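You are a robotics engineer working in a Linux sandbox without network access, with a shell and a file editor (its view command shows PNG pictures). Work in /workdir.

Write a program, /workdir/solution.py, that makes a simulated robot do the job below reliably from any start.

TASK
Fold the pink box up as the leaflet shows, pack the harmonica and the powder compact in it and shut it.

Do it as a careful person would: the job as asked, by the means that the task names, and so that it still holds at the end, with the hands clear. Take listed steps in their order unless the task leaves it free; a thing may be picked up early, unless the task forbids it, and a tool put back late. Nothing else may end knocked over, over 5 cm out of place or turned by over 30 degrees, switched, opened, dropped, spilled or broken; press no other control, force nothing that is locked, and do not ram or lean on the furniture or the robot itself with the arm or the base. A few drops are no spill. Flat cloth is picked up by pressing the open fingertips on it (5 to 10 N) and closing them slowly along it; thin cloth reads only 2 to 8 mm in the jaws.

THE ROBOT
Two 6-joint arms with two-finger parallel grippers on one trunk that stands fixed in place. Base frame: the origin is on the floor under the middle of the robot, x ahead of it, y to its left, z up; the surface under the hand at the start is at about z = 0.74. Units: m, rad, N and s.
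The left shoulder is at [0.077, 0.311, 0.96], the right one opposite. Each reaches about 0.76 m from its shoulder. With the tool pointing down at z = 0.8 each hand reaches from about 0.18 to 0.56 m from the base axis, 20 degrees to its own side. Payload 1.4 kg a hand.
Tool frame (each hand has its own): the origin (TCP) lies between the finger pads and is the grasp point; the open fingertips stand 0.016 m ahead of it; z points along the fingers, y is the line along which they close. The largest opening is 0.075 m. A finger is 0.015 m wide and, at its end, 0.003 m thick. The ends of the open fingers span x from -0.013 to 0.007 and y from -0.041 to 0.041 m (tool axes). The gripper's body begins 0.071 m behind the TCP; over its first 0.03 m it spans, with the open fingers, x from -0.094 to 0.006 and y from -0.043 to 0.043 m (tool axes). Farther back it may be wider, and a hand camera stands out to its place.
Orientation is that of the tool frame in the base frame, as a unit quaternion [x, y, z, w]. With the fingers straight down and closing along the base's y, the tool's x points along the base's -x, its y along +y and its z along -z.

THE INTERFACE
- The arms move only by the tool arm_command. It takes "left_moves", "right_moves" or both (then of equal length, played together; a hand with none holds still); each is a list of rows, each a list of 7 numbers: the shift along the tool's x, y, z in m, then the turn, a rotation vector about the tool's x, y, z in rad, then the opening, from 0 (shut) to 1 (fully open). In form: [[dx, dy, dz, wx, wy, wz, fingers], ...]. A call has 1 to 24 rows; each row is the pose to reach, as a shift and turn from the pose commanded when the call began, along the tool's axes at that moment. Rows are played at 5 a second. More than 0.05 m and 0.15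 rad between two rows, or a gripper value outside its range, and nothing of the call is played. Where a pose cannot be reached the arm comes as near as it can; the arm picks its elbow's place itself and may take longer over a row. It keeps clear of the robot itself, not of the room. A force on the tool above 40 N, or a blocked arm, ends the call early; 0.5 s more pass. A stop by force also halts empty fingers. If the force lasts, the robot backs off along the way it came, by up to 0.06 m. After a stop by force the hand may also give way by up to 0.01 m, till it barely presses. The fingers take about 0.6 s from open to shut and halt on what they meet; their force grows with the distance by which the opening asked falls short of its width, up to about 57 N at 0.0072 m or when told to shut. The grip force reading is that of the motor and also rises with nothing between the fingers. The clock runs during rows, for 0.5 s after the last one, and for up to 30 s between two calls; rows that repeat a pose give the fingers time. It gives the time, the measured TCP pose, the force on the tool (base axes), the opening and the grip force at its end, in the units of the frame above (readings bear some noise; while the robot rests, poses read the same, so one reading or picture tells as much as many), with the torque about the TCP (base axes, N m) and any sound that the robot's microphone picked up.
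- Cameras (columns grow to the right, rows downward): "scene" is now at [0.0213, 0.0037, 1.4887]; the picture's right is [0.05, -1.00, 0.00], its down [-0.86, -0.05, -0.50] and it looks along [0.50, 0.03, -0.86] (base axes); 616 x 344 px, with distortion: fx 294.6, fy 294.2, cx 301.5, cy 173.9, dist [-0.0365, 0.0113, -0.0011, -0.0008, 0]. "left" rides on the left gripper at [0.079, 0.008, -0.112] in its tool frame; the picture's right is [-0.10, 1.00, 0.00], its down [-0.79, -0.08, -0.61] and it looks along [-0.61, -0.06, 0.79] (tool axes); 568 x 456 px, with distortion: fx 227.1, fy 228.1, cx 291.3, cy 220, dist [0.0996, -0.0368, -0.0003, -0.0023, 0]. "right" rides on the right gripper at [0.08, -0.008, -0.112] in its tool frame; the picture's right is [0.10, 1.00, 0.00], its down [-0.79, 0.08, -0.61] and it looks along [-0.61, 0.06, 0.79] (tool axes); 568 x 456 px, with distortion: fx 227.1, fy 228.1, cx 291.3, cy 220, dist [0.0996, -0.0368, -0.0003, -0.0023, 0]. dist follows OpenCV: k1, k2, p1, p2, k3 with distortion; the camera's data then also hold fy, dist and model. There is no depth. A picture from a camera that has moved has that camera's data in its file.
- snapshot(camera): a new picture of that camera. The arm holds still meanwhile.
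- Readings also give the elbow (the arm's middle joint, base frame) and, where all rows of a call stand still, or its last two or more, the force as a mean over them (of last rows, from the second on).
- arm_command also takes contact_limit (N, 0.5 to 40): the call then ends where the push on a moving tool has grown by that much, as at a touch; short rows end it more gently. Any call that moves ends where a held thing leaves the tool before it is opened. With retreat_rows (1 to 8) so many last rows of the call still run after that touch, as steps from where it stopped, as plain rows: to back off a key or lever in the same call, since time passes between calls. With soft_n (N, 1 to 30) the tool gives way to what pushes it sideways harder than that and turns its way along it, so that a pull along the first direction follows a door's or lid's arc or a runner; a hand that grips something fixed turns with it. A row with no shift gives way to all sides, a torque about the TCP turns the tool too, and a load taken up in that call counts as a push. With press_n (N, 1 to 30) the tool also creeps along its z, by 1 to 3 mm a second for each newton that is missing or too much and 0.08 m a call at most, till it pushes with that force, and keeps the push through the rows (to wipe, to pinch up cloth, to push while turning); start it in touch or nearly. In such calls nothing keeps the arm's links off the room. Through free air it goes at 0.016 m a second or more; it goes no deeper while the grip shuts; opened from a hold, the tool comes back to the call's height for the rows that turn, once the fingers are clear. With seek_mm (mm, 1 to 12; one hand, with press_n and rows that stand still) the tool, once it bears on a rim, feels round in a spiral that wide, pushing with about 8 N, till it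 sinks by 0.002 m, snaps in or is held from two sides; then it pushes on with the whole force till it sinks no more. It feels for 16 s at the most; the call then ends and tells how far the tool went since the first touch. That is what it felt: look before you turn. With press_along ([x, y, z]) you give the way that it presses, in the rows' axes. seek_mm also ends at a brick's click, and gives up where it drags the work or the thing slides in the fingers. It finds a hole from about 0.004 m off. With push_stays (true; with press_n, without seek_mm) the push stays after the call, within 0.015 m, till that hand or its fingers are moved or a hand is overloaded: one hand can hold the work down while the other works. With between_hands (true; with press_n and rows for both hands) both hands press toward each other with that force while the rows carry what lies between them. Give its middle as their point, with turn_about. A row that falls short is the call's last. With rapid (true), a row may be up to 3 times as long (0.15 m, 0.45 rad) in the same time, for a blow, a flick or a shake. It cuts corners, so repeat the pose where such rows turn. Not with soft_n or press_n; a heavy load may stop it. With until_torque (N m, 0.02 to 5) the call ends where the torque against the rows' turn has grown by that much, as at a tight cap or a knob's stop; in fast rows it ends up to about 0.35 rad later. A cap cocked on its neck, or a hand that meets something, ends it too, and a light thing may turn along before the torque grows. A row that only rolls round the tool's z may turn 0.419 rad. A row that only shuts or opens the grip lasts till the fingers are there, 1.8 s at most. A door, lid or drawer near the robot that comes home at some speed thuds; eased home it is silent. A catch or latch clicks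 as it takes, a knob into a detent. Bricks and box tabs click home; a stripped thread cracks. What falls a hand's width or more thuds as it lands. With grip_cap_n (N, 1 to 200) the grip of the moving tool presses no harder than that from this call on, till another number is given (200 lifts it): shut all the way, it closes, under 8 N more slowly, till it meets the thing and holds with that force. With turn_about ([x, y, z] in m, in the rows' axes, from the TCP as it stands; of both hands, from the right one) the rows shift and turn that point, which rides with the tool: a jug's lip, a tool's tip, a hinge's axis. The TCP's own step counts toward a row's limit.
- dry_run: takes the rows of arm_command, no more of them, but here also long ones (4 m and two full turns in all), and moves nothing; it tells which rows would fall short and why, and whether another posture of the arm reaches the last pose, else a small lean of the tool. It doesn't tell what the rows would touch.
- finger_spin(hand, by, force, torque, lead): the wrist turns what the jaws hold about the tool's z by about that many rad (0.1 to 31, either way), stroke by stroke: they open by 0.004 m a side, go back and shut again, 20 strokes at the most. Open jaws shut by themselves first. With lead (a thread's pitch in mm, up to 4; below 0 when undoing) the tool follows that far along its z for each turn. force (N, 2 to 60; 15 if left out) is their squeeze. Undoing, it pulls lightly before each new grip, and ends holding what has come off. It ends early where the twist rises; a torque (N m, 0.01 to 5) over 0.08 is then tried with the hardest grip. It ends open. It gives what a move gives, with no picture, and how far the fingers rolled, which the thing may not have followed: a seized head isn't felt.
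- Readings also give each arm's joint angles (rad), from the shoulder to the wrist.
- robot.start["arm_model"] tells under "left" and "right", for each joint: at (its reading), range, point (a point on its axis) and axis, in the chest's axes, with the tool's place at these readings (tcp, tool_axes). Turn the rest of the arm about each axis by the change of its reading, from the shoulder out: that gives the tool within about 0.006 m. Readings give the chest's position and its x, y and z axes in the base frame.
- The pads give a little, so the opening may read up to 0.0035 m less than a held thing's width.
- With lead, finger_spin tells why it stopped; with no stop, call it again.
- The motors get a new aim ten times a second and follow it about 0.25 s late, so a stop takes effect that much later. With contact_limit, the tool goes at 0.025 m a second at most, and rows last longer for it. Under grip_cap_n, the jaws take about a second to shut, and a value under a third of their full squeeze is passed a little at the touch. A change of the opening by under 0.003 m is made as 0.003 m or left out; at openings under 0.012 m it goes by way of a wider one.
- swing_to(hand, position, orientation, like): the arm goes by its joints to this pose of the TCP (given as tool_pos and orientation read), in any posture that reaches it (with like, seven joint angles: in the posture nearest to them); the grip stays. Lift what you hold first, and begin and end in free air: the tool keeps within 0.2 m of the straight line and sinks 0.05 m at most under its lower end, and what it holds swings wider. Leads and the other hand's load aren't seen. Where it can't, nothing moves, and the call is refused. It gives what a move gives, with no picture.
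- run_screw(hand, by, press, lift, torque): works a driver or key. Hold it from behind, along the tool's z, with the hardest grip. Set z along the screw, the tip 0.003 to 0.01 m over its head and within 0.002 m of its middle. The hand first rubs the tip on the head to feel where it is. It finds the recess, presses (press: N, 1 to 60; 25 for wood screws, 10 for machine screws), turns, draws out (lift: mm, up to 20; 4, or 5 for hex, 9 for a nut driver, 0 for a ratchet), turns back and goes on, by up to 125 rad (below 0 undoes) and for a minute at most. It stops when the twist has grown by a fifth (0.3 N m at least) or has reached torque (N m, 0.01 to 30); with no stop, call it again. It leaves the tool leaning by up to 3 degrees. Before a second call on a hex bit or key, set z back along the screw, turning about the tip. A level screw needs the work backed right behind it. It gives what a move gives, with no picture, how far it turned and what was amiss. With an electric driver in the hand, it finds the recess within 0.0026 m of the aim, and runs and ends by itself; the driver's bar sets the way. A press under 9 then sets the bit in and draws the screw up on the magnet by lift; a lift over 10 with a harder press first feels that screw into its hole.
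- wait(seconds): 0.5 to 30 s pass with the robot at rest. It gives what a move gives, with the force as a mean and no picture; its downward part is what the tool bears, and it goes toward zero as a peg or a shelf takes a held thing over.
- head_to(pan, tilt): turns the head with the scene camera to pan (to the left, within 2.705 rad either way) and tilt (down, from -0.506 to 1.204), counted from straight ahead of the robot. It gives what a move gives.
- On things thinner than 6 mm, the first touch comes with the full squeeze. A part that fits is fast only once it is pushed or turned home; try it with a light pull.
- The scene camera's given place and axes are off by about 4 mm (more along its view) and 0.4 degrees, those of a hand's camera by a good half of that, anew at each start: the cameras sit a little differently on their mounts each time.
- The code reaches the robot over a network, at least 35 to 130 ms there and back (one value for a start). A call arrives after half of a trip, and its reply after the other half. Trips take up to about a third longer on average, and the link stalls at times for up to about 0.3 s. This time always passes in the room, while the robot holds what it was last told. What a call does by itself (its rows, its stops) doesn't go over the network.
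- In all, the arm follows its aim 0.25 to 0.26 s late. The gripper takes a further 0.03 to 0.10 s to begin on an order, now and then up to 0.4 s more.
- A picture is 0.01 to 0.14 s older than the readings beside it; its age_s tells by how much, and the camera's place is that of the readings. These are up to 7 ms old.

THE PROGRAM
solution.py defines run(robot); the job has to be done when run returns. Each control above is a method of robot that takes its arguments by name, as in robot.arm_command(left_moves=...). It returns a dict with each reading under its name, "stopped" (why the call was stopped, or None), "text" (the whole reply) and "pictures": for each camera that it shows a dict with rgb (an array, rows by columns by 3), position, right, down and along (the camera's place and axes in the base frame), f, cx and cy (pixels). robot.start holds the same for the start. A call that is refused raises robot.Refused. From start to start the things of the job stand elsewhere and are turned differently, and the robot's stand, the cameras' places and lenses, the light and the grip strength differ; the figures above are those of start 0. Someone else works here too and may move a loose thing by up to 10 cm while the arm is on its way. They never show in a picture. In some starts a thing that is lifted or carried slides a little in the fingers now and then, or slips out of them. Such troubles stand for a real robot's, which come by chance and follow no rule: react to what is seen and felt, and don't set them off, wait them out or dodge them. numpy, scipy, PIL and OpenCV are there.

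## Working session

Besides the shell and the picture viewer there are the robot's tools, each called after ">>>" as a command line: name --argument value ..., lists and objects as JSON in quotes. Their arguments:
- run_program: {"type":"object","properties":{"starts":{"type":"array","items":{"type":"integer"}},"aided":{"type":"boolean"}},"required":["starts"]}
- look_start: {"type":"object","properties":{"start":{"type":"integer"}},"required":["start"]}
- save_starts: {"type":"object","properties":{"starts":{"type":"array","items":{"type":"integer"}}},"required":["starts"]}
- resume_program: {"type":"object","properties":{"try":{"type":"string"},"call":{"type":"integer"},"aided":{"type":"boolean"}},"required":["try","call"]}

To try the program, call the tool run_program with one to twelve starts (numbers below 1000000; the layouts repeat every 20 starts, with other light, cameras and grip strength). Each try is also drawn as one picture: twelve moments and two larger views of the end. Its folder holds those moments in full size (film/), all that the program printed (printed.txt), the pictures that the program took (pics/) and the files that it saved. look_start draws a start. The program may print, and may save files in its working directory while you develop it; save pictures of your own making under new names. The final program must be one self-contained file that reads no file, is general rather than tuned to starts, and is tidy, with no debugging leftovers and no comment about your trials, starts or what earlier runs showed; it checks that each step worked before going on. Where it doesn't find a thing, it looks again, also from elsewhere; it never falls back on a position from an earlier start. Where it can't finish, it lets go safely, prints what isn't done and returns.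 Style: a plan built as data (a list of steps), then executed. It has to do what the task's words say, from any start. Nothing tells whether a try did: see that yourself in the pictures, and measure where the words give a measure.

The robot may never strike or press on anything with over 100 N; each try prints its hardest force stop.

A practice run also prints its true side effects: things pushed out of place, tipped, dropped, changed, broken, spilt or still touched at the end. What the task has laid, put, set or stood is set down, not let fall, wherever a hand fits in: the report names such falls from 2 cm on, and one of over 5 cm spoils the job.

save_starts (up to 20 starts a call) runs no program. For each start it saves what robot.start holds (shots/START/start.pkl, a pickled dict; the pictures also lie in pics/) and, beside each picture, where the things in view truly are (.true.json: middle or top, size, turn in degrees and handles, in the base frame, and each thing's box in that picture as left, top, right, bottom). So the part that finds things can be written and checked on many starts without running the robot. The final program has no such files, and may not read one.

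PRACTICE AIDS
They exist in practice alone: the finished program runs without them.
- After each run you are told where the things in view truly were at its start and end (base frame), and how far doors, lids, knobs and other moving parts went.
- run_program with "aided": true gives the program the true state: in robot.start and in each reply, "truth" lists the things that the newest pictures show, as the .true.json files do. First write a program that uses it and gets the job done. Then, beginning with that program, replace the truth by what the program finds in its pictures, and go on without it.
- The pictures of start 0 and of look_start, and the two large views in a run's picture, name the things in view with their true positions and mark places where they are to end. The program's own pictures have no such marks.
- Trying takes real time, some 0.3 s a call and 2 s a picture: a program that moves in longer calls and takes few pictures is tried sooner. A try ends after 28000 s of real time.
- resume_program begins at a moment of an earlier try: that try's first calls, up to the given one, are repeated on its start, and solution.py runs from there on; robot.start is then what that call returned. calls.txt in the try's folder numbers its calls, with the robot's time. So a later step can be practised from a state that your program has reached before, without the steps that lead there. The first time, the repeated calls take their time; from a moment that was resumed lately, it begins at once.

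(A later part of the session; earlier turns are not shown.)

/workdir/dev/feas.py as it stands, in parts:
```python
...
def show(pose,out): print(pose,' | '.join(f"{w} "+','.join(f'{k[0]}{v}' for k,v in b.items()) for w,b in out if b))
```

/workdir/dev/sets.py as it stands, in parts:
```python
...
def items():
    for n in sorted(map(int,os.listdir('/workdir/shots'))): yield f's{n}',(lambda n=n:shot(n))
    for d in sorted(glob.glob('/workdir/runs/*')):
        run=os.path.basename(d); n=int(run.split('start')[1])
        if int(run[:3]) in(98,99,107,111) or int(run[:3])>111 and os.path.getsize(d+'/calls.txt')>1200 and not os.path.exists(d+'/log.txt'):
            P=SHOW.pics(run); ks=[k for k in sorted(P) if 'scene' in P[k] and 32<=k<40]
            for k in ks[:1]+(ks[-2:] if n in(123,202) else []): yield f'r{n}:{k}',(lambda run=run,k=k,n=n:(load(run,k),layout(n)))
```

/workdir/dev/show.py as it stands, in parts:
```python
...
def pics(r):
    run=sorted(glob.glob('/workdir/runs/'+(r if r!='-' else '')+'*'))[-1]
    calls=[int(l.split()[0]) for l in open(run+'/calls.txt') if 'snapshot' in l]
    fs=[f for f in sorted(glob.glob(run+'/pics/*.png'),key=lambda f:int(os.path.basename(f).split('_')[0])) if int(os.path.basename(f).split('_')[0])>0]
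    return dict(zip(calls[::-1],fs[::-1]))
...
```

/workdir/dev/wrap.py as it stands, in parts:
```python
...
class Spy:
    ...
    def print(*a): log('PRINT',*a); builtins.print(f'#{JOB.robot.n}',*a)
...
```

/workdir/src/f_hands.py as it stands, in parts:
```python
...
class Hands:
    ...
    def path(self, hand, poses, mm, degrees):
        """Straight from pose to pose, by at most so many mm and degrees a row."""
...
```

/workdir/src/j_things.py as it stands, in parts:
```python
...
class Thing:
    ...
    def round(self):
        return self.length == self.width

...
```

```bash
cd /workdir; python dev/show.py 120_start406; python dev/show.py 120_start414; echo; awk 'NR>=38 && NR<=90 {printf "%s:%s:%s ", $1,$2,substr($4,1,4)}' runs/120_start406/calls.txt; echo; echo;  awk 'NR>=415 {printf "%s:%s:%s ", $1,$2,substr($4,1,4)}' runs/120_start406/calls.txt; echo; echo; awk 'NR>=375 {printf "%s:%s:%s ", $1,$2,substr($4,1,4)}' runs/120_start414/calls.txt
```

```text
['4s', '6l', '8l', '10l', '12l', '14l', '16l', '18s', '20r', '22r', '24r', '26r', '28r', '30r', '32s', '33s', '34s', '37l', '48s', '49s', '52r', '66s', '67s', '68s', '69s', '72s', '85s', '88s', '96s', '108l', '122l', '133l', '136l', '150l', '161l', '170r', '193r', '199r', '202r', '208r', '218l', '224l', '227l', '233l', '242l', '248r', '258r', '274l', '286s', '287s', '290l', '301s', '304l', '315s', '316s', '319r', '323s', '327l', '341l', '352l', '355l', '369l', '380l', '383l', '397l', '406l', '409l', '416s', '420s', '421s', '424l', '431l', '437s', '438s', '439s', '440s', '443r', '453s', '454s', '455s', '458r', '465r', '471s', '472s', '475r', '499s']
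['4s', '6l', '8l', '10l', '12l', '14l', '16l', '18s', '20r', '22r', '24r', '26r', '28r', '30r', '32s', '33s', '34s', '35s', '38s', '48s', '60l', '74l', '85l', '88l', '102l', '113l', '122r', '151r', '157r', '160r', '166r', '176l', '182l', '185l', '191l', '200l', '206r', '216r', '235l', '244s', '245s', '248l', '259s', '260s', '263r', '267s', '271l', '291l', '301l', '304l', '324l', '335l', '338l', '352l', '361l', '364l', '371s', '375s', '376s', '379l', '386l', '392s', '393s', '394s', '395s', '398r', '407s', '408s', '409s', '412r', '419r', '425s', '426s', '429r', '453s']

38:53.8:arm_ 39:55.4:arm_ 40:58.6:arm_ 41:61.1:arm_ 42:62.9:arm_ 43:64.9:arm_ 44:66.7:arm_ 45:68.3:arm_ 46:70.8:arm_ 47:73.2:arm_ 48:73.2:snap 49:73.6:snap 50:76.6:arm_ 51:78.6:arm_ 52:78.7:snap 53:79.9:arm_ 54:81.5:arm_ 55:84.5:arm_ 56:87.2:arm_ 57:91.1:arm_ 58:93.9:arm_ 59:94.7:swin 60:95.5:arm_ 61:96.7:arm_ 62:98.7:arm_ 63:102.7:arm_ 64:103.5:swin 65:104.3:swin 66:104.4:snap 67:105.0:snap 68:105.1:snap 69:105.5:snap 70:108.9:arm_ 71:110.8:arm_ 72:110.8:snap 73:112.6:arm_ 74:114.5:arm_ 75:116.1:arm_ 76:117.9:arm_ 77:119.5:arm_ 78:121.1:arm_ 79:122.7:arm_ 80:124.3:arm_ 81:125.9:arm_ 82:126.7:arm_ 83:127.7:arm_ 84:129.1:arm_ 85:129.2:snap 86:130.4:arm_ 87:131.4:arm_ 88:131.5:snap 89:133.3:arm_ 90:135.1:arm_ 

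415:720.2:arm_ 416:720.3:snap 417:723.2:arm_ 418:725.0:arm_ 419:726.8:arm_ 420:726.9:snap 421:727.2:snap 422:732.6:arm_ 423:734.6:arm_ 424:734.7:snap 425:736.1:arm_ 426:737.8:arm_ 427:741.1:arm_ 428:743.7:arm_ 429:748.3:arm_ 430:749.6:arm_ 431:749.7:snap 432:751.7:arm_ 433:753.5:arm_ 434:755.1:arm_ 435:757.5:arm_ 436:761.1:arm_ 437:761.2:snap 438:761.5:snap 439:761.8:snap 440:761.9:snap 441:764.6:arm_ 442:766.6:arm_ 443:766.7:snap 444:768.0:arm_ 445:769.6:arm_ 446:772.6:arm_ 447:774.7:arm_ 448:775.5:swin 449:776.9:arm_ 450:779.1:arm_ 451:779.9:swin 452:780.7:swin 453:780.8:snap 454:781.4:snap 455:781.5:snap 456:784.2:arm_ 457:786.3:arm_ 458:786.4:snap 459:787.6:arm_ 460:789.2:arm_ 461:792.2:arm_ 462:794.8:arm_ 463:797.8:arm_ 464:798.8:arm_ 465:798.9:snap 466:800.9:arm_ 467:802.7:arm_ 468:804.5:arm_ 469:806.9:arm_ 470:811.1:arm_ 471:811.2:snap 472:811.5:snap 473:813.5:arm_ 474:814.7:arm_ 475:814.8:snap 476:816.6:arm_ 477:818.8:arm_ 478:820.2:arm_ 479:822.0:arm_ 480:824.6:arm_ 481:827.0:arm_ 482:831.2:arm_ 483:832.6:arm_ 484:836.4:arm_ 485:838.9:arm_ 486:839.9:arm_ 487:842.1:arm_ 488:843.5:arm_ 489:846.5:arm_ 490:847.5:arm_ 491:848.9:arm_ 492:850.3:arm_ 493:851.5:arm_ 494:853.3:arm_ 495:854.9:arm_ 496:857.7:arm_ 497:860.3:arm_ 498:864.9:arm_ 499:865.0:snap 

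375:633.2:snap 376:633.4:snap 377:636.3:arm_ 378:638.3:arm_ 379:638.3:snap 380:639.5:arm_ 381:641.0:arm_ 382:644.2:arm_ 383:646.8:arm_ 384:650.0:arm_ 385:651.1:arm_ 386:651.2:snap 387:653.1:arm_ 388:654.9:arm_ 389:656.4:arm_ 390:658.8:arm_ 391:661.9:arm_ 392:662.0:snap 393:662.2:snap 394:662.5:snap 395:662.5:snap 396:666.1:arm_ 397:668.0:arm_ 398:668.1:snap 399:669.3:arm_ 400:670.9:arm_ 401:675.6:arm_ 402:676.8:arm_ 403:678.5:arm_ 404:680.9:arm_ 405:681.6:swin 406:682.4:swin 407:682.4:snap 408:682.9:snap 409:683.0:snap 410:686.5:arm_ 411:688.4:arm_ 412:688.5:snap 413:689.9:arm_ 414:691.5:arm_ 415:694.5:arm_ 416:697.5:arm_ 417:700.1:arm_ 418:701.3:arm_ 419:701.3:snap 420:703.3:arm_ 421:705.1:arm_ 422:707.0:arm_ 423:709.4:arm_ 424:713.3:arm_ 425:713.3:snap 426:713.5:snap 427:715.8:arm_ 428:716.9:arm_ 429:717.0:snap 430:718.7:arm_ 431:720.7:arm_ 432:722.0:arm_ 433:723.8:arm_ 434:726.3:arm_ 435:728.7:arm_ 436:732.9:arm_ 437:734.2:arm_ 438:738.7:arm_ 439:741.0:arm_ 440:742.0:arm_ 441:744.1:arm_ 442:745.5:arm_ 443:748.4:arm_ 444:749.4:arm_ 445:750.5:arm_ 446:751.9:arm_ 447:753.0:arm_ 448:754.8:arm_ 449:756.1:arm_ 450:758.9:arm_ 451:761.5:arm_ 452:766.0:arm_ 453:766.1:snap 
```

```bash
cd /workdir; python dev/show.py 120_start406 49:200,60,460,255 66:200,60,460,255 440:200,60,460,255 453:200,60,460,255 120_start414/395:200,60,460,255 120_start414/407:200,60,460,255
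```

```text
(no output)
```

View /workdir/v/a.png

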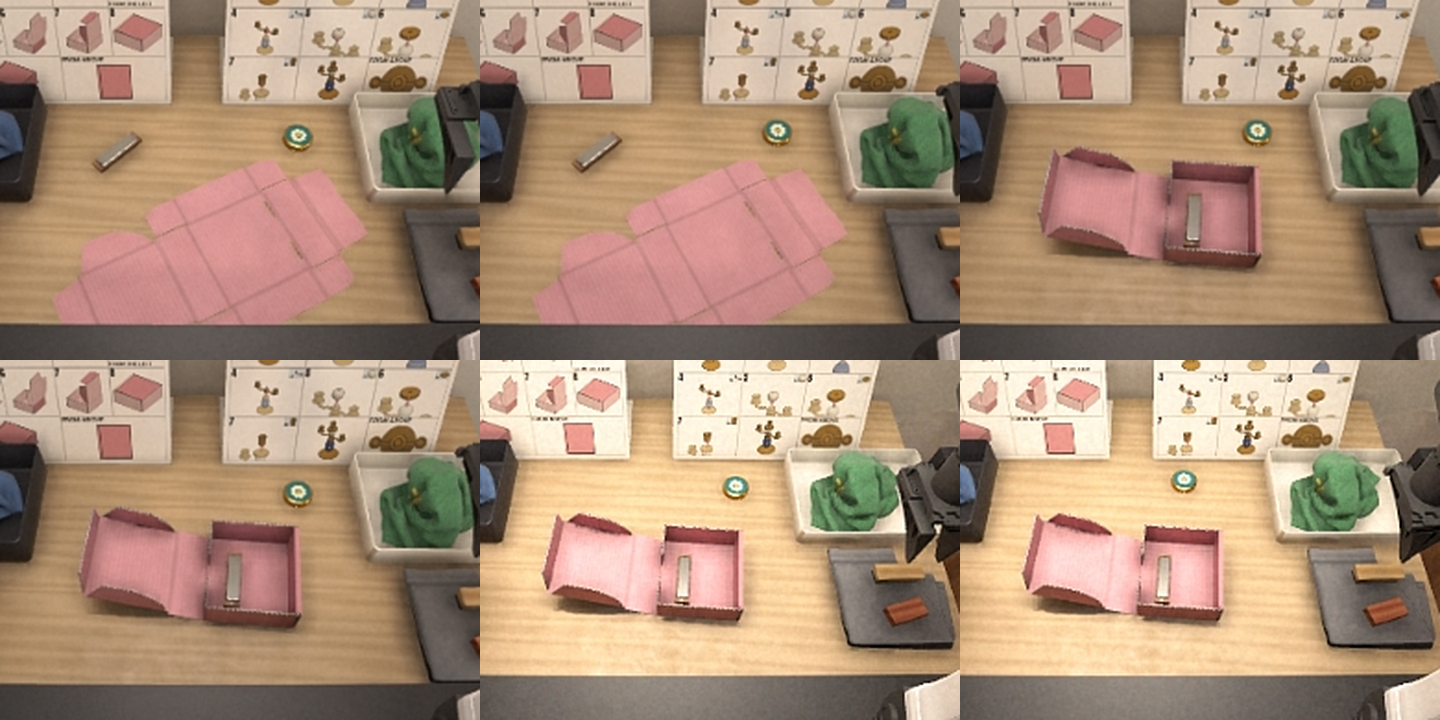

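```bash
cd /workdir; cat dev/mk.sh; cat dev/y1.py | head -80; ls -d runs/118* runs/119*; grep -n "passed its limit" runs/11[3-9]*/log.txt | cut -c1-200
```

```text
#!/bin/bash
cd /workdir; cat src/*.py dev/wrap.py "$@" > solution.py
ATTEMPTS=3; MAXCALLS=700
def run(robot): dev_run(robot)
runs/118_start212
runs/118_start303
runs/118_start307
runs/118_start314
runs/118_start316
runs/118_start317
runs/118_start318
runs/119_start314
runs/118_start307/log.txt:251:  #270 STOP stopped in row 2 (left hand): the force on the tool passed its limit at 40 N (the readings are from after the stop); the commanded pose is now the mea
runs/118_start307/log.txt:254:PRINT Trouble while trying to fold the near wing: the left arm's move ended early: stopped in row 2 (left hand): the force on the tool passed its limit at 40 N (the readi
runs/119_start314/log.txt:41:  #291 STOP stopped in row 4 (left hand): the force on the tool passed its limit at 40 N (the readings are from after the stop); the commanded pose is now the mea
runs/119_start314/log.txt:44:PRINT Trouble while trying to fold the near wing: the left arm's move ended early: stopped in row 4 (left hand): the force on the tool passed its limit at 40 N (the readin
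```

```bash
cd /workdir; cat src/d_arm.py | head -30; cat src/b_box.py | head -50; cat dev/wrap.py | head -90
```

```text
# ---------------------------------------------------------------- the arms

JOINTS = [0, 1, 3, 4, 5, 6]
STIFFNESS = np.array([80.0, 80.0, 80.0, 10.0, 10.0, 10.0])
FRICTION_LAG = np.array([0.003, 0.012, 0.006, 0.0045, 0.0065, 0.005])
NO_FLAW = np.zeros(11)


class Arm:
    """Kinematics of one arm. A flaw holds its joints' offsets, and the shift and tilt of its foot."""

    def __init__(self, start, hand):
        model = start["arm_model"][hand]
        chest, axes = np.array(start["chest position"]), np.array(start["chest axes"]).T
        self.zero = np.array(model["at"])[JOINTS]
        self.low, self.high = np.array(model["range"])[JOINTS].T
        self.points = np.array(model["point"])[JOINTS] @ axes.T + chest
        self.axes = [unit(axes @ model["axis"][j]) for j in JOINTS]
        self.tool = (Rotation.from_matrix(axes @ np.array(model["tool_axes"]).T).as_matrix(),
                     axes @ model["tcp"] + chest)

    def chain(self, q):
        """Tool axes, tool place and Jacobian at the joint angles q."""
        R, t, points, axes = np.eye(3), np.zeros(3), [], []
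        for point, axis, angle in zip(self.points, self.axes, q - self.zero):
            points.append(R @ point + t)
            axes.append(R @ axis)
            R = R @ turn(axis, angle)
            t = points[-1] - R @ point

# ---------------------------------------------------------------- the box
# Box axes, in mm: u across the box, v from the front wall to the lid, w up.

CARD = 3.0


def mirrored(half):
    return half + [(-u, v) for u, v in reversed(half)]


def rect(u0, u1, v0, v1):
    return [(u0, v0), (u1, v0), (u1, v1), (u0, v1)]


def build_panels():
    """name -> (parent, a point on the crease, direction away from it, convex pieces)."""
    panels = {
        "base": (None, (0, 0), (0, 0), [rect(-81.5, 81.5, -76.5, 76.8)]),
        "front": ("base", (0, -76.5), (0, -1), [rect(-82.7, 82.7, -135.5, -76.5)]),
        "rim": ("front", (0, -135.5), (0, -1), [rect(-79, 79, -142.5, -135.5)]),
        "inner": ("rim", (0, -142.5), (0, -1), [mirrored([(76, -200), (79, -142.5)]),
                                                rect(28, 61, -203, -199), rect(-61, -28, -203, -199)]),
        "back": ("base", (0, 76.8), (0, 1), [rect(-81, 81, 76.8, 136.5)]),
        "lid": ("back", (0, 136.5), (0, 1), [rect(-77, 77, 136.5, 279)]),
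        "flap": ("lid", (0, 279), (0, 1), [mirrored([(72.5, 279), (60.5, 330)])]),
    }
    for s, tag in ((1, "+"), (-1, "-")):
        def flip(points):
            return [[(s * u, v) for u, v in points]]
        panels["side" + tag] = ("base", (s * 81.5, 0), (s, 0), flip(rect(81.5, 140.4, -72.8, 75)))
        panels["front ear" + tag] = ("side" + tag, (s * 110, -72.8), (0, -1), flip(
            [(84.3, -72.8), (138.5, -72.8), (138.5, -112), (128, -132.8), (84.3, -132.8)]))
        panels["back ear" + tag] = ("side" + tag, (s * 110, 75), (0, 1), flip(
            [(84.3, 75), (138.5, 75), (138.5, 113.5), (128, 134.3), (84.3, 134.3)]))
        panels["wing" + tag] = ("lid", (s * 77, 210), (s, 0), flip(
            [(77, 143.5), (87, 145.3), (96, 151), (104, 159.5), (112, 170), (128, 200.5), (128, 253), (77, 272.5)]))
    return panels


PANELS = build_panels()
CREASES = [name for name in PANELS if name != "base"]
# Dark gaps in the flat card, each with the creases that must lie flat for it to show.
GAPS = [gap for s, tag in ((1, "+"), (-1, "-")) for gap in (
    (rect(s * 26, s * 62.5, -71.7, -66.8), ()),
    (rect(s * 82.5, s * 84.5, -132.8, -73), ("side" + tag, "front")),
    (rect(s * 81, s * 84.3, 75, 134.3), ("side" + tag, "back")))]


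def panel_poses(angles):

# ================================================================ DEV WRAPPER
import pickle, glob, time, traceback
exec(open('/workdir/dev/col.py').read().replace('K.fk(q)','K(q)'))
np.set_printoptions(precision=1, suppress=True, linewidth=200, legacy='1.25')
MOCK=globals().get('MOCK',False)
TRUE={'side+':'right side','side-':'left side','front ear+':'right front ear','front ear-':'left front ear','back ear+':'right back ear','back ear-':'left back ear','front':'front wall','rim':'wall top','inner':'inner wall','back':'back wall','lid':'lid','flap':'lid flap','wing+':'right lid wing','wing-':'left lid wing'}
BRIEF={n:n.replace('front ear','fe').replace('back ear','be').replace('side','s').replace('wing','w') for n in TRUE}
LOG=open('log.txt','w',buffering=1) if not MOCK else None
def log(*a):
    if LOG: LOG.write(' '.join(map(str,a))+'\n')
class Spy:
    def __init__(s,robot,n=0): s.robot=robot; s.start=robot.start; s.Refused=robot.Refused; s.n=n; s.truth=robot.start.get('truth',[]); s.log=[]
    def __getattr__(s,name):
        def f(**k):
            if s.n>MAXCALLS: raise RuntimeError('too many calls')
            try: o=getattr(s.robot,name)(**k); s.n+=1
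            except s.Refused as e: log('  REFUSED',name,str(e)[:200]); raise
            if name=='swing_to': log(f'  #{s.n} swing_to',k['hand'],np.round((np.array(o[k['hand']+'_tool_pos'])-k['position'])*1000),)
            if name=='snapshot': s.truth=o.get('truth',[])
            for l in o.get('text','').split('\n'):
                if any(w in l for w in ('sound','heard','out of reach','meet','click','thud')): log(f'  #{s.n} !',l[:260])
            if o.get('stopped'): log(f'  #{s.n} STOP',o['stopped'][:150])
            s.last=o; return o
        return f
def true_state(truth):
    a={}; box=None
    for t in truth:
        if t['name']=='pink box': box=t
        for n,tn in TRUE.items():
            if t['name']=='pink box '+tn: a[n]=t['now']
    return box,a
def tell(job,tag='',est=True):
    box,a=true_state(job.robot.truth); b=job.belief; e=b.angles(); s=f'#{job.robot.n} {tag}'
    if box: s+=f" box({box['centre'][0]*1000:.0f},{box['centre'][1]*1000:.0f},{box['yaw']:.0f}"+(f",tilt{box['tilt']}" if box['tilt'] else '')+')'
    if box and est: s+=' err'+str((b.mean[:3]-[*box['centre'][:2],np.radians(box['yaw'])])*[1000,1000,57.3])
    if not box and est: s+=' bel'+str(b.mean[:3]*[1000,1000,57.3])+''.join(f' {BRIEF[n]}={e[n]:.0f}' for n in e if abs(e[n]-job.__dict__.setdefault('tolde',{}).get(n,0))>2); job.tolde=e
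    old=job.__dict__.setdefault('told',{})
    for n in a:
        if abs(a[n]-old.get(n,0))>1.5 or est and abs(a[n]-e[n])>4: s+=f' {BRIEF[n]}={a[n]:.0f}'+(f'/{e[n]:.0f}' if est else ''); old[n]=a[n]
    for t in job.robot.truth:
        if t['name'] in('harmonica','powder compact'):
            c=np.array(t['centre'])*1000
            if np.linalg.norm(c-old.get(t['name'],0))>2: s+=f" {t['name'][:4]}{np.round(c)}y{t['yaw']:.0f}"+(f"t{t['tilt']}" if t.get('tilt') else ''); old[t['name']]=c
    log(s)
def peek(job,tag='',cam='scene'):
    if not MOCK: job.robot.snapshot(camera=cam); tell(job,tag,False)
def where(job,h,tag='',point=(0,0,16)):
    H=job.hands; p=H.pose(h,point); g=H.pose(h,point,H.goal[h])
    if not MOCK: log(f'#{job.robot.n} {tag} {h[0]} at',np.round(p.at).astype(int),'off',np.round(p.at-g.at).astype(int),'o',np.round(np.degrees(to_rotvec(p.axes@g.axes.T))).astype(int),'F',np.round(job.belief.box()[0].T@H.reading[h+'_force']).astype(int),f"gap {H.gap(h):.1f} g{H.reading[h+'_grip_force']:.0f}")
_see=Belief.see; _fit=View.fit
def fit(self,*a):
    global QUALITY; r=_fit(self,*a); QUALITY=(len(r[2]),r[3]); return r
View.fit=fit
def see(self,camera,view,q,widest,*a):
    prior=(self.mean.copy(),self.cov.copy()); ag=_see(self,camera,view,q,widest,*a)
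    JOB.robot.log.append(dict(n=JOB.robot.n,camera=camera,q=q,prior=prior,mean=self.mean.copy(),agree=ag,widest=widest,pic={k:v for k,v in JOB.robot.last['pictures'][camera].items() if k!='rgb'},truth=JOB.robot.truth))
    tell(JOB,f'{camera[0]}{QUALITY}'+('' if ag else ' REJECTED'))
    return ag
Belief.see=see
def logged(owner,name,fmt=lambda r:r):
    f=getattr(owner,name) if owner else globals()[name]
    def g(*a,**k): r=f(*a,**k); log('   ',name,fmt(r)); return r
    setattr(owner,name,g) if owner else globals().__setitem__(name,g)
_mm=lambda r:None if r is None else r*(1000,1000,57.3)
logged(None,'best_grasp',lambda g:(round(np.degrees(np.arctan2(g.heading[1],g.heading[0]))),g.pitch,g.roll)); logged(Thing,'seek',_mm); logged(None,'free_spot',_mm); logged(None,'middle_of_table',lambda r:round(r*1000)); logged(Belief,'likeliest_fold'); logged(Belief,'evidence',lambda r:round(float(r),2))
def hand_points(g):
    P=[(x,s*(g/2+t),z) for s in(-1,1) for z in(8,0,-15,-30,-42) for x in(6,np.interp(-z,[-16,15,30,42],[-6,-35,-55,-94])) for t in(0,3+(16-z)*.364*(x>0))]
    return np.array(P+[(x,y,z) for x in(6,-94) for y in(-43,43) for z in(-55,-100)]+[(x,y,z) for x in(62,100) for y in(-21,21) for z in(-100,-130)],float)
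WORST={}; WHY={}; OFFSET=np.zeros(3)
CLUTTER=np.array([[458,676,335,625,78],[458,676,-555,-265,52],[500,640,-520,-300,80],[220,450,407,600,44],[300,370,480,540,60],[220,436,-550,-320,32],[270,400,-490,-385,60],[680,800,-440,470,40],[705,800,-440,470,100],[740,800,-440,470,170],[780,900,-440,470,300]])
def gap_clutter(b,P):
    C=(np.vstack([b[0],P])-(0,0,TABLE))*1000-OFFSET; r=np.r_[b[1]*1000,np.zeros(len(P))]
    d=np.maximum(CLUTTER[:,None,[0,2,4]]*(1,1,-9)-C,C-CLUTTER[:,None,[1,3,4]])
    D=np.linalg.norm(np.maximum(d,0),axis=2)+np.minimum(d.max(2),0)-r; k,i=np.unravel_index(D.argmin(),D.shape); global CULPRIT; CULPRIT=(k,i-len(b[1]),np.round(C[i]+OFFSET)); return D.min()
def check(H,hand,path):
    def bl(h,q,g,f=NO_FLAW): return balls(lambda q:H.arms[h].pose(q,f)[::-1],q,g/75)
    def led(h,q,load): lead=load/STIFFNESS; return q+lead*.1/max(.1,np.linalg.norm(H.arms[h].pose(q+lead)[1]-H.arms[h].pose(q)[1]))
    oh=OTHER[hand]; o=bl(oh,H.goal[oh],H.opening[oh]); oc=bl(oh,led(oh,H.goal[oh],H.load[oh]),H.opening[oh])
    for q,load,g in path:
        b=bl(hand,q,g); c=led(hand,q,load); bc=bl(hand,c,g); bt=bl(hand,q,g,H.belief.flaw(hand)); R,p=H.arms[hand].pose(q,H.belief.flaw(hand)); arm=H.arms[hand]
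        for k,f in(('clutter',lambda:gap_clutter(bt,p+hand_points(g)@R.T/1000)),('arms',lambda:gap_arms(bc,o)*1000),('Arms',lambda:gap_arms(bc,oc)*1000),('stand',lambda:gap_stand(bc)*1000),('table',lambda:min((hand_points(g)@R.T)[:,2].min()+(p[2]-TABLE)*1000+8,(bt[0][-7:,2]-bt[1][-7:]-TABLE).min()*1000)),('limit',lambda:min((c-arm.low).min(),(arm.high-c).min())*573)):
            v=f()
            if v<WORST.get(k,999)-.5: P=H.pose(hand,q=q); WHY[k]=f"{hand[0]} at{np.round(P.at)} z{np.round(P.axes[:,2]*100)} g{g:.0f} "+(f"box{CULPRIT[0]} {hand_points(g)[CULPRIT[1]] if CULPRIT[1]>=0 else CULPRIT[1]} {CULPRIT[2]}" if k=='clutter' else f'ball {BALL}' if k=='stand' else f'{PAIR[:2]} '+' '.join(str(np.round(H.belief.box()[0].T@(c-H.belief.box()[1])*1000)) for c in PAIR[2:]) if k in('arms','Arms') else '')
            WORST[k]=min(WORST.get(k,999),round(v))
if MOCK:
    _play=Hands.play
    def play(self,paths,**k): [check(self,h,p) for h,p in paths.items()]; return _play(self,paths,**k)
    Hands.play=play
    _solve=Hands.solve
```

```bash
cd /workdir; sed -n 238,275p runs/118_start307/log.txt | cut -c1-190; echo; sed -n 28,62p runs/119_start314/log.txt | cut -c1-190; cat dev/x1.py
```

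```text
#256 slide_held:3 r at [  16 -100   27] off [1 2 0] o [0 0 0] F [5 3 0] gap 8.6 g57
#257 s(260, 318) box(370,25,-4) err[ 0.4 -2.6 -0.5] inner=86/92 rim=94/88
#258 hold_front:12 r at [ 29 -38  24] off [-1 -1 -3] o [-1  0  0] F [ 5  6 16] gap 8.6 g57
#260 fold_lying:4 l at [-67 228  47] off [-2  2 -1] o [0 0 0] F [-1  1  1] gap 75.0 g0
#261 l(105, 119) box(369,23,-4) err[-0.6 -3.1 -1.1] inner=86/92 rim=94/88
#262 touch_down:2 l at [-60 228  14] off [-2  2 -1] o [0 1 0] F [-1  0  2] gap 75.0 g0
#263 touch_down:4 l at [-64 227   3] off [-6  1  0] o [ 0  2 -1] F [ 6 -1 24] gap 74.4 g0
#264 pry_up:9 l at [-66 228   0] off [-9  2 -3] o [ 0  3 -1] F [-1  0 29] gap 65.3 g15
#265 pry_up:14 l at [-61 225   3] off [-1 -1  0] o [ 0  0 -1] F [-4  0 27] gap 61.8 g12
#266 pry_up:16 l at [-69 226   5] off [-8  0  2] o [0 2 0] F [ 1 -1 15] gap 73.9 g0
#267 pry_up:17 l at [-55 225  15] off [ 3 -1  0] o [ 0 -1  0] F [ 4 -1 -2] gap 74.7 g0
#268 touch_down:2 l at [-55 224  16] off [ 3 -2  1] o [0 0 0] F [3 0 0] gap 74.7 g0
#269 touch_down:4 l at [-66 228   2] off [-9  2 -1] o [0 2 0] F [ 6  1 25] gap 74.1 g0
  #270 STOP stopped in row 2 (left hand): the force on the tool passed its limit at 40 N (the readings are from after the stop); the commanded pose is now the mea
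  #271 swing_to left [ 0. -0.  0.]
#271 pry_up:9 l at [-63 229   5] off [0 0 0] o [0 0 0] F [-2  1  0] gap 68.8 g0
PRINT Trouble while trying to fold the near wing: the left arm's move ended early: stopped in row 2 (left hand): the force on the tool passed its limit at 40 N (the readings are from after t
#272 let_go:7 l at [-100  230    3] off [0 0 0] o [0 0 0] F [-1  0  0] gap 73.0 g0
#273 let_go:8 l at [-101  260  126] off [-1  1  1] o [0 0 0] F [ 0 -1 -3] gap 73.0 g0
#275 let_go:7 r at [ 31 -72  26] off [0 1 0] o [0 0 0] F [ 0 -1 -1] gap 40.6 g0
#276 let_go:8 r at [  31 -104  126] off [ 0 -1  1] o [0 0 0] F [5 5 0] gap 40.6 g0
  #278 swing_to left [ 0. -0. -0.]
  #279 swing_to right [ 0.  0. -0.]
#280 s(301, 355) box(369,24,-4) err[-1.2 -2.8 -1.3] w-=11/0
    likeliest_fold 14
#282 hold_front:4 r at [ 29 -31  88] off [-1  2  0] o [0 0 0] F [ 0 -1  1] gap 49.6 g0
#283 r(84, 134) box(369,24,-4) err[ 0.9 -2.9 -1.2] rim=93/88 inner=86/92
#284 hold_front:6 r at [ 28 -31  28] off [-2  2  0] o [0 0 0] F [-3 -2  0] gap 49.6 g0
#285 hold_front:7 r at [ 27 -32  27] off [-3  1 -1] o [0 1 0] F [-2 -1  0] gap 8.6 g57
#286 hold_front:12 r at [ 28 -35  23] off [-2 -2 -5] o [-1  0  0] F [ 0  3 19] gap 8.6 g57
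#288 fold_lying:4 l at [-67 225  55] off [-2 -1 -2] o [0 0 0] F [0 1 1] gap 73.0 g0
#289 l(110, 130) box(370,26,-4) err[-1.5 -2.9 -1.6] inner=87/92 rim=93/88
#290 touch_down:2 l at [-61 225  14] off [-3 -1 -1] o [0 0 0] F [-1 -1  3] gap 73.0 g0
#291 touch_down:4 l at [-67 228   1] off [-9  2 -2] o [0 2 0] F [ 2 -1 25] gap 72.6 g0
#292 pry_up:9 l at [-66 227   0] off [-9  1 -3] o [0 3 0] F [ 0 -2 28] gap 62.7 g17
#293 pry_up:14 l at [-61 225   2] off [-1 -1 -1] o [ 0  1 -1] F [-4 -1 28] gap 58.1 g11
#294 pry_up:16 l at [-71 225   5] off [-10  -1   2] o [0 3 0] F [ 1 -2 15] gap 74.2 g0
#295 pry_up:17 l at [-53 226  15] off [4 0 0] o [ 0 -1  0] F [ 5  0 -3] gap 75.0 g0

#278 pry_up:14 l at [-65 228  -1] off [-4  2 -4] o [1 1 0] F [-1 -1 24] gap 54.1 g7
#279 pry_up:16 l at [-76 229   5] off [-15   3   2] o [1 4 0] F [-1 -1 13] gap 74.5 g0
#280 pry_up:17 l at [-58 226  15] off [0 0 0] o [0 0 0] F [ 4 -2 -2] gap 75.1 g0
#281 touch_down:2 l at [-57 225  15] off [ 0 -1  0] o [0 0 0] F [ 4 -1 -2] gap 75.1 g0
#282 touch_down:4 l at [-66 226  -1] off [-9  0 -4] o [0 2 0] F [ 2  0 21] gap 75.1 g0
#283 pry_up:9 l at [-65 228  -2] off [-7  2 -5] o [0 2 0] F [ 0  0 26] gap 63.9 g14
#284 pry_up:14 l at [-61 227  -1] off [ 0  1 -4] o [0 0 0] F [ 0 -2 24] gap 55.8 g7
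#285 pry_up:16 l at [-71 227   4] off [-10   1   1] o [0 3 0] F [-2 -1 12] gap 74.5 g0
#286 pry_up:17 l at [-57 226  15] off [0 0 0] o [0 0 0] F [ 0  1 -1] gap 75.1 g0
#287 pry_up:20 l at [-64 225  48] off [ 1 -1  0] o [0 0 0] F [ 4 -2  0] gap 75.1 g0
#288 l(106, 122) box(377,-53,-5) err[-7.8 -8.2  0.1] inner=99/92 rim=81/88 w-=20/15
#289 touch_down:2 l at [-137  226   37] off [-2  0 -1] o [0 0 0] F [-3  1  1] gap 75.1 g0
#290 touch_down:4 l at [-134  226   17] off [1 0 4] o [0 0 0] F [-1  1  2] gap 74.8 g0
  #291 STOP stopped in row 4 (left hand): the force on the tool passed its limit at 40 N (the readings are from after the stop); the commanded pose is now the mea
  #292 swing_to left [ 0. -0.  0.]
#292 pinch_up:5 l at [-102  226   26] off [0 0 0] o [0 0 0] F [ 1 -1 -1] gap 33.3 g0
PRINT Trouble while trying to fold the near wing: the left arm's move ended early: stopped in row 4 (left hand): the force on the tool passed its limit at 40 N (the readings are from after t
#293 let_go:7 l at [-100  226   15] off [ 1 -1  2] o [0 0 0] F [0 0 1] gap 65.3 g0
#294 let_go:8 l at [-102  257  125] off [-1  1  0] o [0 0 0] F [-2  2 -2] gap 65.3 g0
#296 let_go:7 r at [ 33 -75  26] off [ 2 -1  0] o [ 0  0 -1] F [-1  0  0] gap 40.1 g0
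#297 let_go:8 r at [  30 -106  125] off [-1 -3  0] o [-1  0 -1] F [ 0  1 -2] gap 40.1 g0
  #299 swing_to left [ 0. -0.  0.]
  #300 swing_to right [ 0.  0. -0.]
#301 s(270, 331) box(381,-55,-6) err[-6.9 -5.2 -1.1] w-=21/16 rim=81/88 inner=98/92
    likeliest_fold 14
#303 hold_front:4 r at [ 29 -32  88] off [-1  1  0] o [0 0 0] F [-3 -2  1] gap 50.0 g0
#304 r(109, 127) box(381,-55,-6) err[-6.2 -3.5 -0.9] rim=81/88 inner=98/92
#305 hold_front:6 r at [ 30 -33  28] off [0 0 0] o [0 0 0] F [0 0 2] gap 50.0 g0
#306 hold_front:7 r at [ 28 -34  25] off [-2 -1 -3] o [0 0 0] F [1 0 1] gap 8.5 g55
#307 hold_front:12 r at [ 28 -36  22] off [-2 -3 -6] o [-1  0  0] F [ 1  2 18] gap 8.5 g55
#309 fold_lying:4 l at [-65 226  56] off [ 0  0 -1] o [0 0 0] F [0 0 1] gap 75.1 g0
#310 l(130, 138) box(381,-54,-7) err[-7.9 -7.7 -0.2] inner=99/92 rim=82/88
#311 touch_down:2 l at [-58 227  15] off [-1  1  0] o [0 0 0] F [-1 -1  2] gap 75.1 g0
#312 touch_down:4 l at [-65 224   0] off [-7 -2 -3] o [-1  2 -1] F [ 7 -2 21] gap 74.5 g0
#313 pry_up:9 l at [-64 226  -2] off [-7  0 -5] o [0 2 0] F [ 0  0 25] gap 62.6 g15
LAST=23; ATTEMPTS=3; FRESH=True; MAXCALLS=800
def run(robot):
    t=next(t for t in robot.start['truth'] if t['name']=='powder compact')
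    dev_run(robot,('118_start314',252) if t['centre'][0]>.57 else ('118_start318',254))
```

```bash
cd /workdir; grep -h "Trouble" runs/{099,1[0-2][0-9]}_*/printed.txt | sed 's/(the readings.*//; s/stopped in row [0-9]* //; s/Trouble while trying to //' | cut -c1-130 | sort | uniq -c | sort -rn | head -40; echo; grep -l "passed its limit" runs/{099,1[0-2][0-9]}_*/printed.txt; echo; awk 'NR>=225 && NR<=300 {printf "%s:%s:%s ", $1,$2,substr($4,1,4)}' runs/120_start407/calls.txt
```

```text
      5 pack the powder compact: the powder compact is not in the jaws
      5 make room for the blank: the harmonica is not to be seen
      3 raise the back wall and the lid: the left arm was stopped: a pose is out of reach
      3 fold the near wing: the left arm's move ended early: (left hand): the force on the tool passed its limit at 40 N 
      2 press the tabs home: the tabs do not click home
      2 pack the powder compact: the powder compact is not to be seen
      2 pack the powder compact: the powder compact does not stay put
      2 pack the harmonica: the harmonica is not where it was
      2 #354 raise the back wall and the lid: the left arm was stopped: a pose is out of reach
      1 roll the inner wall in: the right arm's move ended early: (right hand): the held thing left the tool; the commanded pose is now th
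      1 pack the powder compact: the powder compact is not where it was
      1 pack the harmonica: the harmonica is not in the jaws
      1 make room for the blank: the powder compact is not in the jaws
      1 fold the near wing: the left arm was stopped: (left hand): the force on the tool passed its limit at 40 N 
      1 fold the far wing: the wing+ panel does not stay up
      1 fold the far wing: the left arm was stopped: (left hand): the force on the tool passed its limit at 40 N 
      1 #92 fold the far side up: the left arm was stopped: (left hand): the force on the tool passed its limit at 40 N 
      1 #79 fold the near side up: the left arm was stopped: (left hand): the force on the tool passed its limit at 40 N 
      1 #461 pack the harmonica: the harmonica is not to be seen
      1 #452 pack the harmonica: the harmonica is not to be seen
      1 #443 pack the harmonica: the harmonica is not to be seen
      1 #418 pack the harmonica: the harmonica is not to be seen
      1 #409 pack the harmonica: the harmonica is not to be seen
      1 #394 pack the powder compact: the powder compact is not where it was
      1 #38 make room for the blank: the harmonica is not to be seen
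      1 #379 raise the back wall and the lid: the left arm was stopped: a pose is out of reach
      1 #292 fold the near wing: the left arm's move ended early: (left hand): the force on the tool passed its limit at 40 N 
      1 #283 make room for the lid: the harmonica is not in the jaws
      1 #271 fold the near wing: the left arm's move ended early: (left hand): the force on the tool passed its limit at 40 N 
      1 #268 make room for the lid: the harmonica is not in the jaws
      1 #266 make room for the lid: the harmonica is not in the jaws

runs/099_start112/printed.txt
runs/100_start100/printed.txt
runs/107_start139/printed.txt
runs/108_start153/printed.txt
runs/117_start318/printed.txt
runs/118_start307/printed.txt
runs/119_start314/printed.txt
runs/120_start407/printed.txt

225:388.7:arm_ 226:390.3:arm_ 227:395.3:arm_ 228:397.9:arm_ 229:399.1:arm_ 230:399.1:snap 231:400.4:arm_ 232:402.2:arm_ 233:403.3:arm_ 234:404.7:arm_ 235:407.3:arm_ 236:409.9:arm_ 237:412.3:arm_ 238:414.4:arm_ 239:415.7:arm_ 240:416.9:arm_ 241:419.6:arm_ 242:419.7:snap 243:419.8:snap 244:420.1:snap 245:423.0:arm_ 246:424.1:arm_ 247:424.2:snap 248:426.0:arm_ 249:428.3:arm_ 250:430.9:arm_ 251:431.0:snap 252:432.6:arm_ 253:437.5:arm_ 254:438.7:arm_ 255:438.8:snap 256:440.1:arm_ 257:442.3:arm_ 258:443.9:arm_ 259:445.6:arm_ 260:446.8:arm_ 261:448.1:arm_ 262:449.3:arm_ 263:451.5:arm_ 264:453.1:arm_ 265:454.8:arm_ 266:456.0:arm_ 267:457.4:arm_ 268:458.6:arm_ 269:458.7:snap 270:460.0:arm_ 271:462.1:arm_ 272:463.3:arm_ 273:464.1:swin 274:465.4:arm_ 275:466.1:swin 276:467.9:arm_ 277:469.5:arm_ 278:471.9:arm_ 279:473.1:arm_ 280:474.9:arm_ 281:478.1:arm_ 282:478.8:swin 283:479.6:swin 284:479.7:snap 285:482.9:arm_ 286:484.0:arm_ 287:484.1:snap 288:485.9:arm_ 289:488.0:arm_ 290:489.5:arm_ 291:492.6:arm_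 292:493.6:arm_ 293:493.7:snap 294:494.9:arm_ 295:497.0:arm_ 296:502.4:arm_ 297:503.4:arm_ 298:504.8:arm_ 299:506.6:arm_ 300:508.1:arm_ 
```

```bash
cd /workdir; for r in runs/118_start*; do echo == $r; awk '/fold the near wing|STEP 17|== 17/{f=1} f' $r/log.txt | grep -E "pry_up:(9|14)|^#[0-9]+ l\(" | head -24 | sed 's/ l at .*off/ off/; s/box([^)]*) err\[[^]]*\]//' | cut -c1-80 | tr '\n' '|' | sed 's/pry_up//g; s/  */ /g' | cut -c1-1500; echo; done
```

```text
== runs/118_start212
#271 l(119, 148) |#274 :9 off [-7 2 -4] o [0 2 0] F [ 0 0 27] gap 66.8 g16|#275 :14 off [ 0 0 -2] o [0 0 0] F [ 1 0 26] gap 62.0 g10|#280 :9 off [-6 3 -4] o [1 2 0] F [-1 -2 26] gap 65.3 g16|#281 :14 off [ 0 0 -3] o [0 0 0] F [-3 0 28] gap 59.7 g10|#285 l(108, 145) w-=18/15|#295 l(102, 150) w-=98/98|#298 l(122, 154) |#301 :9 off [ 1 -2 -3] o [ 0 -1 1] F [-4 1 24] gap 65.0 g15|#302 :14 off [-3 -2 -3] o [-1 1 0] F [ 2 1 19] gap 60.2 g8|#307 :9 off [ 1 -2 -3] o [ 0 -1 0] F [-5 2 25] gap 63.0 g15|#308 :14 off [-3 0 -4] o [-1 1 0] F [ 2 -2 19] gap 57.0 g8|#312 l(94, 150) w+=17/14|#323 l(151, 170) w+=98/98 w-=98/102|#326 l(125, 158) w-=98/102|#329 :9 off [ 0 2 -2] o [1 0 0] F [ 1 0 26] gap 67.5 g15|#330 :14 off [ 1 -2 -1] o [0 0 0] F [-2 1 27] gap 63.0 g10|#335 :9 off [-1 3 -2] o [1 1 0] F [ 1 -2 25] gap 66.8 g9|#336 :14 off [-2 5 -4] o [2 0 0] F [-2 1 26] gap 51.5 g9|#340 l(92, 138) flap=19/15 w-=98/102|#349 l(102, 154) flap=76/77 w-=98/102|

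== runs/118_start303
#269 l(119, 148) |#272 :9 off [-6 3 -4] o [0 2 0] F [-1 1 28] gap 65.1 g15|#273 :14 off [-1 0 -1] o [ 0 0 -1] F [ 0 0 26] gap 61.5 g11|#278 :9 off [-6 3 -3] o [0 2 0] F [-1 0 27] gap 64.5 g16|#279 :14 off [ 0 0 -2] o [ 0 0 -1] F [-4 1 28] gap 59.5 g10|#283 l(107, 149) w-=17/15|#293 l(97, 155) w-=97/98|#296 l(100, 120) |#299 :9 off [ 2 -1 -1] o [ 0 -1 1] F [ 1 0 26] gap 65.8 g16|#300 :14 off [-1 -1 -3] o [-1 0 1] F [ 2 1 21] gap 58.0 g5|#305 :9 off [ 2 -3 -1] o [ 0 -1 0] F [ 2 -1 25] gap 60.7 g15|#306 :14 off [-1 -3 -3] o [-1 0 0] F [ 0 0 19] gap 51.6 g4|#310 l(34, 112) REJECTED w+=16/14|#322 l(82, 126) w+=98/98|#325 l(125, 157) |#328 :9 off [-2 4 -2] o [1 0 0] F [-1 0 30] gap 68.8 g15|#329 :14 off [-2 -1 -1] o [-1 1 1] F [ 1 -1 26] gap 62.2 g12|#334 :9 off [ 0 2 -2] o [1 0 0] F [ 0 -1 29] gap 66.1 g17|#335 :14 off [ 1 -3 -2] o [-1 0 0] F [-2 2 25] gap 59.7 g10|#339 l(94, 128) flap=18/14|#348 l(105, 158) rim=92/88 flap=76/78|

== runs/118_start307
#261 l(105, 119) inner=86/92 rim=94/88|#264 :9 off [-9 2 -3] o [ 0 3 -1] F [-1 0 29] gap 65.3 g15|#265 :14 off [-1 -1 0] o [ 0 0 -1] F [-4 0 27] gap 61.8 g12|#271 :9 off [0 0 0] o [0 0 0] F [-2 1 0] gap 68.8 g0|#289 l(110, 130) inner=87/92 rim=93/88|#292 :9 off [-9 1 -3] o [0 3 0] F [ 0 -2 28] gap 62.7 g17|#293 :14 off [-1 -1 -1] o [ 0 1 -1] F [-4 -1 28] gap 58.1 g11|#298 :9 off [-11 3 -4] o [1 3 0] F [-3 2 30] gap 62.2 g14|#299 :14 off [ 0 1 -2] o [ 0 0 -1] F [-3 -1 28] gap 56.6 g10|#303 l(88, 125) inner=87/92 rim=93/88 w-=21/15|#313 l(84, 107) inner=87/92 rim=94/88 w-=98/98|#316 l(110, 135) inner=87/92 rim=94/88|#319 :9 off [ 3 -2 -1] o [-1 -1 1] F [-5 0 26] gap 63.0 g15|#320 :14 off [ 1 -1 -4] o [-1 -1 0] F [ 1 0 20] gap 49.4 g4|#325 :9 off [ 1 -1 0] o [-1 -1 0] F [-5 -2 26] gap 61.0 g9|#326 :14 off [-5 -2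 -3] o [-1 1 0] F [ 1 -1 22] gap 55.8 g10|#330 l(105, 127) inner=87/92 rim=94/88 w+=16/14|#341 l(105, 117) REJECTED inner=86/92 rim=94/88 w+=98/98|#345 l(109, 117) inner=86/92 fe+=90/86 rim=94/88|#348 :9 off [0 2 0] o [2 0 0] F [-2 -1 24] gap 67.2 g16|#349 :14 off [ 0 -4 0] o [-1 0 0] F [-2 1 25] gap 63.4 g10|#354 :9 off [3 2 0] o [1 0 0] F [ 1 0 26] gap 65.8 g14|#355 :14 off [ 2 -4 0] o [-1 0 0] F [-2 1 25] gap 60.3 g10|#359 l(78, 108) inner=86/92 fe+=90/86 rim=94/88 flap=17/16|

== runs/118_start314

== runs/118_start316
#278 l(89, 121) inner=86/92 rim=95/88|#281 :9 off [-8 -3 -5] o [-1 3 -1] F [ 3 0 24] gap 68.5 g16|#282 :14 off [ 1 -1 -3] o [ 0 0 -1] F [-3 -1 25] gap 64.2 g10|#287 :9 off [-7 -1 -6] o [-1 3 0] F [ 2 -1 24] gap 67.0 g16|#288 :14 off [ 1 -1 -3] o [ 0 0 -1] F [-1 -1 25] gap 58.0 g3|#293 :9 off [-8 -1 -6] o [-1 3 0] F [ 0 -1 23] gap 62.6 g16|#294 :14 off [ 1 -1 -4] o [ 0 0 -1] F [-2 -1 24] gap 53.6 g7|#298 l(82, 130) inner=86/92 rim=95/88 w-=22/15|#308 l(107, 159) inner=86/92 rim=94/88 w-=97/98|#311 l(111, 141) inner=86/92 rim=94/88 w-=97/101|#314 :9 off [ 2 -6 -4] o [-1 -1 1] F [ 5 -1 22] gap 63.5 g15|#315 :14 off [-4 -6 -5] o [-2 1 0] F [ 3 -1 14] gap 52.7 g0|#320 :9 off [ 1 -5 -4] o [-1 0 0] F [-3 0 23] gap 62.0 g15|#321 :14 off [-1 -7 -6] o [-2 0 0] F [ 2 0 14] gap 47.7 g2|#326 :9 off [ 1 -4 -4] o [-1 0 1] F [-4 0 24] gap 62.9 g8|#327 :14 off [-4 -5 -5] o [-1 1 0] F [ 4 0 12] gap 49.9 g4|#332 :9 off [ 1 -3 -4] o [-1 0 1] F [-5 0 24] gap 60.1 g7|#333 :14 off [-4 -4 -6] o [-1 1 0] F [ 3 -1 15] gap 49.6 g4|#337 l(104, 131) inner=86/92 rim=94/88 w+=16/14 w-=97/101|#348 l(135, 151) inner=86/92 rim=94/88 w+=98/98 w-=96/101|#351 l(111, 151) inner=86/92 rim=94/88 w-=96/101|#354 :9 off [ 1 2 -2] o [1 0 0] F [ 1 -2 22] gap 66.7 g13|#355 :14 off [ 1 -3 -2] o [-1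 0 0] F [ 1 1 22] gap 61.7 g8|#360 :9 off [ 0 1 -2] o [1 0 0] F [ 2 0 23] gap 64.8 g13|

== runs/118_start317
#269 l(130, 127) inner=99/92 rim=81/88|#272 :9 off [-6 0 -4] o [ 0 2 -1] F [-1 2 28] gap 68.2 g15|#273 :14 off [ 0 -2 0] o [ 0 0 -1] F [-5 2 29] gap 64.0 g11|#278 :9 off [-7 2 -3] o [ 0 2 -1] F [-1 1 28] gap 66.4 g16|#279 :14 off [ 0 -1 0] o [ 0 0 -1] F [-4 1 25] gap 60.4 g10|#283 l(132, 135) inner=99/92 rim=81/88 w-=18/16|#294 l(116, 160) inner=99/92 rim=82/88 w-=97/98|#297 l(121, 143) inner=99/92 rim=82/88|#300 :9 off [ 1 -7 0] o [0 0 1] F [-6 2 25] gap 61.0 g18|#301 :14 off [ 0 -6 -2] o [-2 0 0] F [ 1 1 18] gap 52.8 g4|#306 :9 off [ 1 -5 0] o [-1 -1 1] F [-6 4 26] gap 61.2 g16|#307 :14 off [-2 -4 -2] o [-2 0 0] F [ 0 1 20] gap 54.4 g7|#311 l(93, 148) inner=99/92 rim=82/88 w+=15/17|#317 l(120, 147) inner=99/92 rim=82/88 w+=9/14|#320 :9 off [ 1 -4 0] o [ 0 -1 1] F [ 2 -2 25] gap 62.4 g15|#321 :14 off [ 0 -3 -3] o [-1 0 1] F [ 0 1 20] gap 51.2 g5|#326 :9 off [ 1 -4 0] o [-1 -1 1] F [ 0 0 26] gap 60.6 g7|#327 :14 off [ 0 -4 -2] o [-2 0 0] F [ 2 0 19] gap 49.4 g5|#331 l(78, 145) inner=99/92 rim=82/88 w+=19/16|#338 l(136, 150) inner=99/92 rim=82/88 w+=10/14|#341 :9 off [ 1 -4 0] o [ 0 -1 1] F [-2 1 25] gap 64.8 g16|#342 :14 off [ 2 -2 -3] o [-1 -1 0] F [-1 2 21] gap 48.6 g5|#347 :9 off [ 0 -3 0] o [ 0 -1 1] F [-7 2 25] gap 61.2 g16|#348 :14 off [-3 -2 -2] o [-1 0 0] F [ 1 1 19] gap 53.6 g5|

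== runs/118_start318
```

```bash
cd /workdir; cat > /tmp/t.py <<'E'
import sys; sys.path.insert(0,'/workdir/dev')
import show, numpy as np, cv2
from PIL import Image
P=show.pics('120_start404'); S=[(k,f) for k,f in sorted(P.items()) if 'scene' in f]
ref=None
for k,f in S:
    im=np.asarray(Image.open(f).convert('L')).astype(np.float32)
    if ref is None: ref=im[112:150,378:410]; 
    r=cv2.matchTemplate(im[100:165,366:422],ref,cv2.TM_CCOEFF_NORMED); i,j=np.unravel_index(r.argmax(),r.shape); print(k,i-12,j-12,round(float(r.max()),2),end=' | ')
print(); print([f'{k}{f.split("_")[-1][0]}' for k,f in sorted(P.items())])
E
python /tmp/t.py; awk 'NR>=200 && NR<=275 {printf "%s:%s:%s ", $1,$2,substr($4,1,4)}' runs/120_start404/calls.txt
```

```text
4 0 0 1.0 | 18 0 0 1.0 | 32 0 0 1.0 | 33 0 0 1.0 | 34 0 0 1.0 | 35 0 0 1.0 | 38 15 5 0.5 | 49 -11 -11 0.38 | 243 0 0 1.0 | 288 0 -3 0.95 | 289 0 -3 0.95 | 290 0 -3 0.95 | 297 15 8 0.48 | 390 15 8 0.49 | 394 0 -3 0.95 | 395 0 -3 0.95 | 411 0 -3 0.95 | 412 0 -3 0.95 | 413 0 -3 0.95 | 414 0 -3 0.95 | 430 0 -3 0.95 | 431 0 -3 0.95 | 458 0 -3 0.95 | 
['4s', '6l', '8l', '10l', '12l', '14l', '16l', '18s', '20r', '22r', '24r', '26r', '28r', '30r', '32s', '33s', '34s', '35s', '38s', '49s', '61l', '75l', '86l', '89l', '103l', '114l', '123r', '146r', '152r', '155r', '161r', '171l', '177l', '180l', '186l', '195l', '201r', '211r', '243s', '246l', '254r', '276l', '288s', '289s', '290s', '293r', '297s', '301l', '315l', '326l', '329l', '343l', '354l', '357l', '371l', '380l', '383l', '390s', '394s', '395s', '398l', '405l', '411s', '412s', '413s', '414s', '417r', '424r', '430s', '431s', '434r', '458s']
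200:356.1:arm_ 201:356.2:snap 202:357.7:arm_ 203:359.3:arm_ 204:363.2:arm_ 205:367.0:arm_ 206:370.4:arm_ 207:373.3:arm_ 208:374.9:arm_ 209:376.1:arm_ 210:378.1:arm_ 211:378.1:snap 212:379.7:arm_ 213:381.1:arm_ 214:382.9:arm_ 215:383.7:swin 216:384.7:arm_ 217:385.5:arm_ 218:387.1:arm_ 219:387.9:swin 220:388.9:arm_ 221:389.7:arm_ 222:390.9:arm_ 223:391.7:swin 224:392.8:arm_ 225:394.2:arm_ 226:395.1:swin 227:396.1:arm_ 228:397.6:arm_ 229:398.4:swin 230:399.5:arm_ 231:401.0:arm_ 232:401.8:swin 233:403.0:arm_ 234:404.6:arm_ 235:405.5:swin 236:406.3:arm_ 237:408.7:arm_ 238:410.3:arm_ 239:411.7:arm_ 240:416.0:arm_ 241:416.8:swin 242:417.6:swin 243:417.7:snap 244:422.1:arm_ 245:423.4:arm_ 246:423.5:snap 247:425.0:arm_ 248:427.0:arm_ 249:428.4:arm_ 250:433.8:arm_ 251:435.4:arm_ 252:436.6:arm_ 253:438.0:arm_ 254:438.1:snap 255:440.2:arm_ 256:441.6:arm_ 257:443.1:arm_ 258:444.6:arm_ 259:446.7:arm_ 260:447.5:swin 261:448.5:arm_ 262:450.0:arm_ 263:450.8:swin 264:451.8:arm_ 265:452.6:arm_ 266:453.4:arm_ 267:454.9:arm_ 268:456.0:arm_ 269:457.0:arm_ 270:459.4:arm_ 271:461.8:arm_ 272:463.5:arm_ 273:467.7:arm_ 274:470.1:arm_ 275:471.3:arm_ 
```

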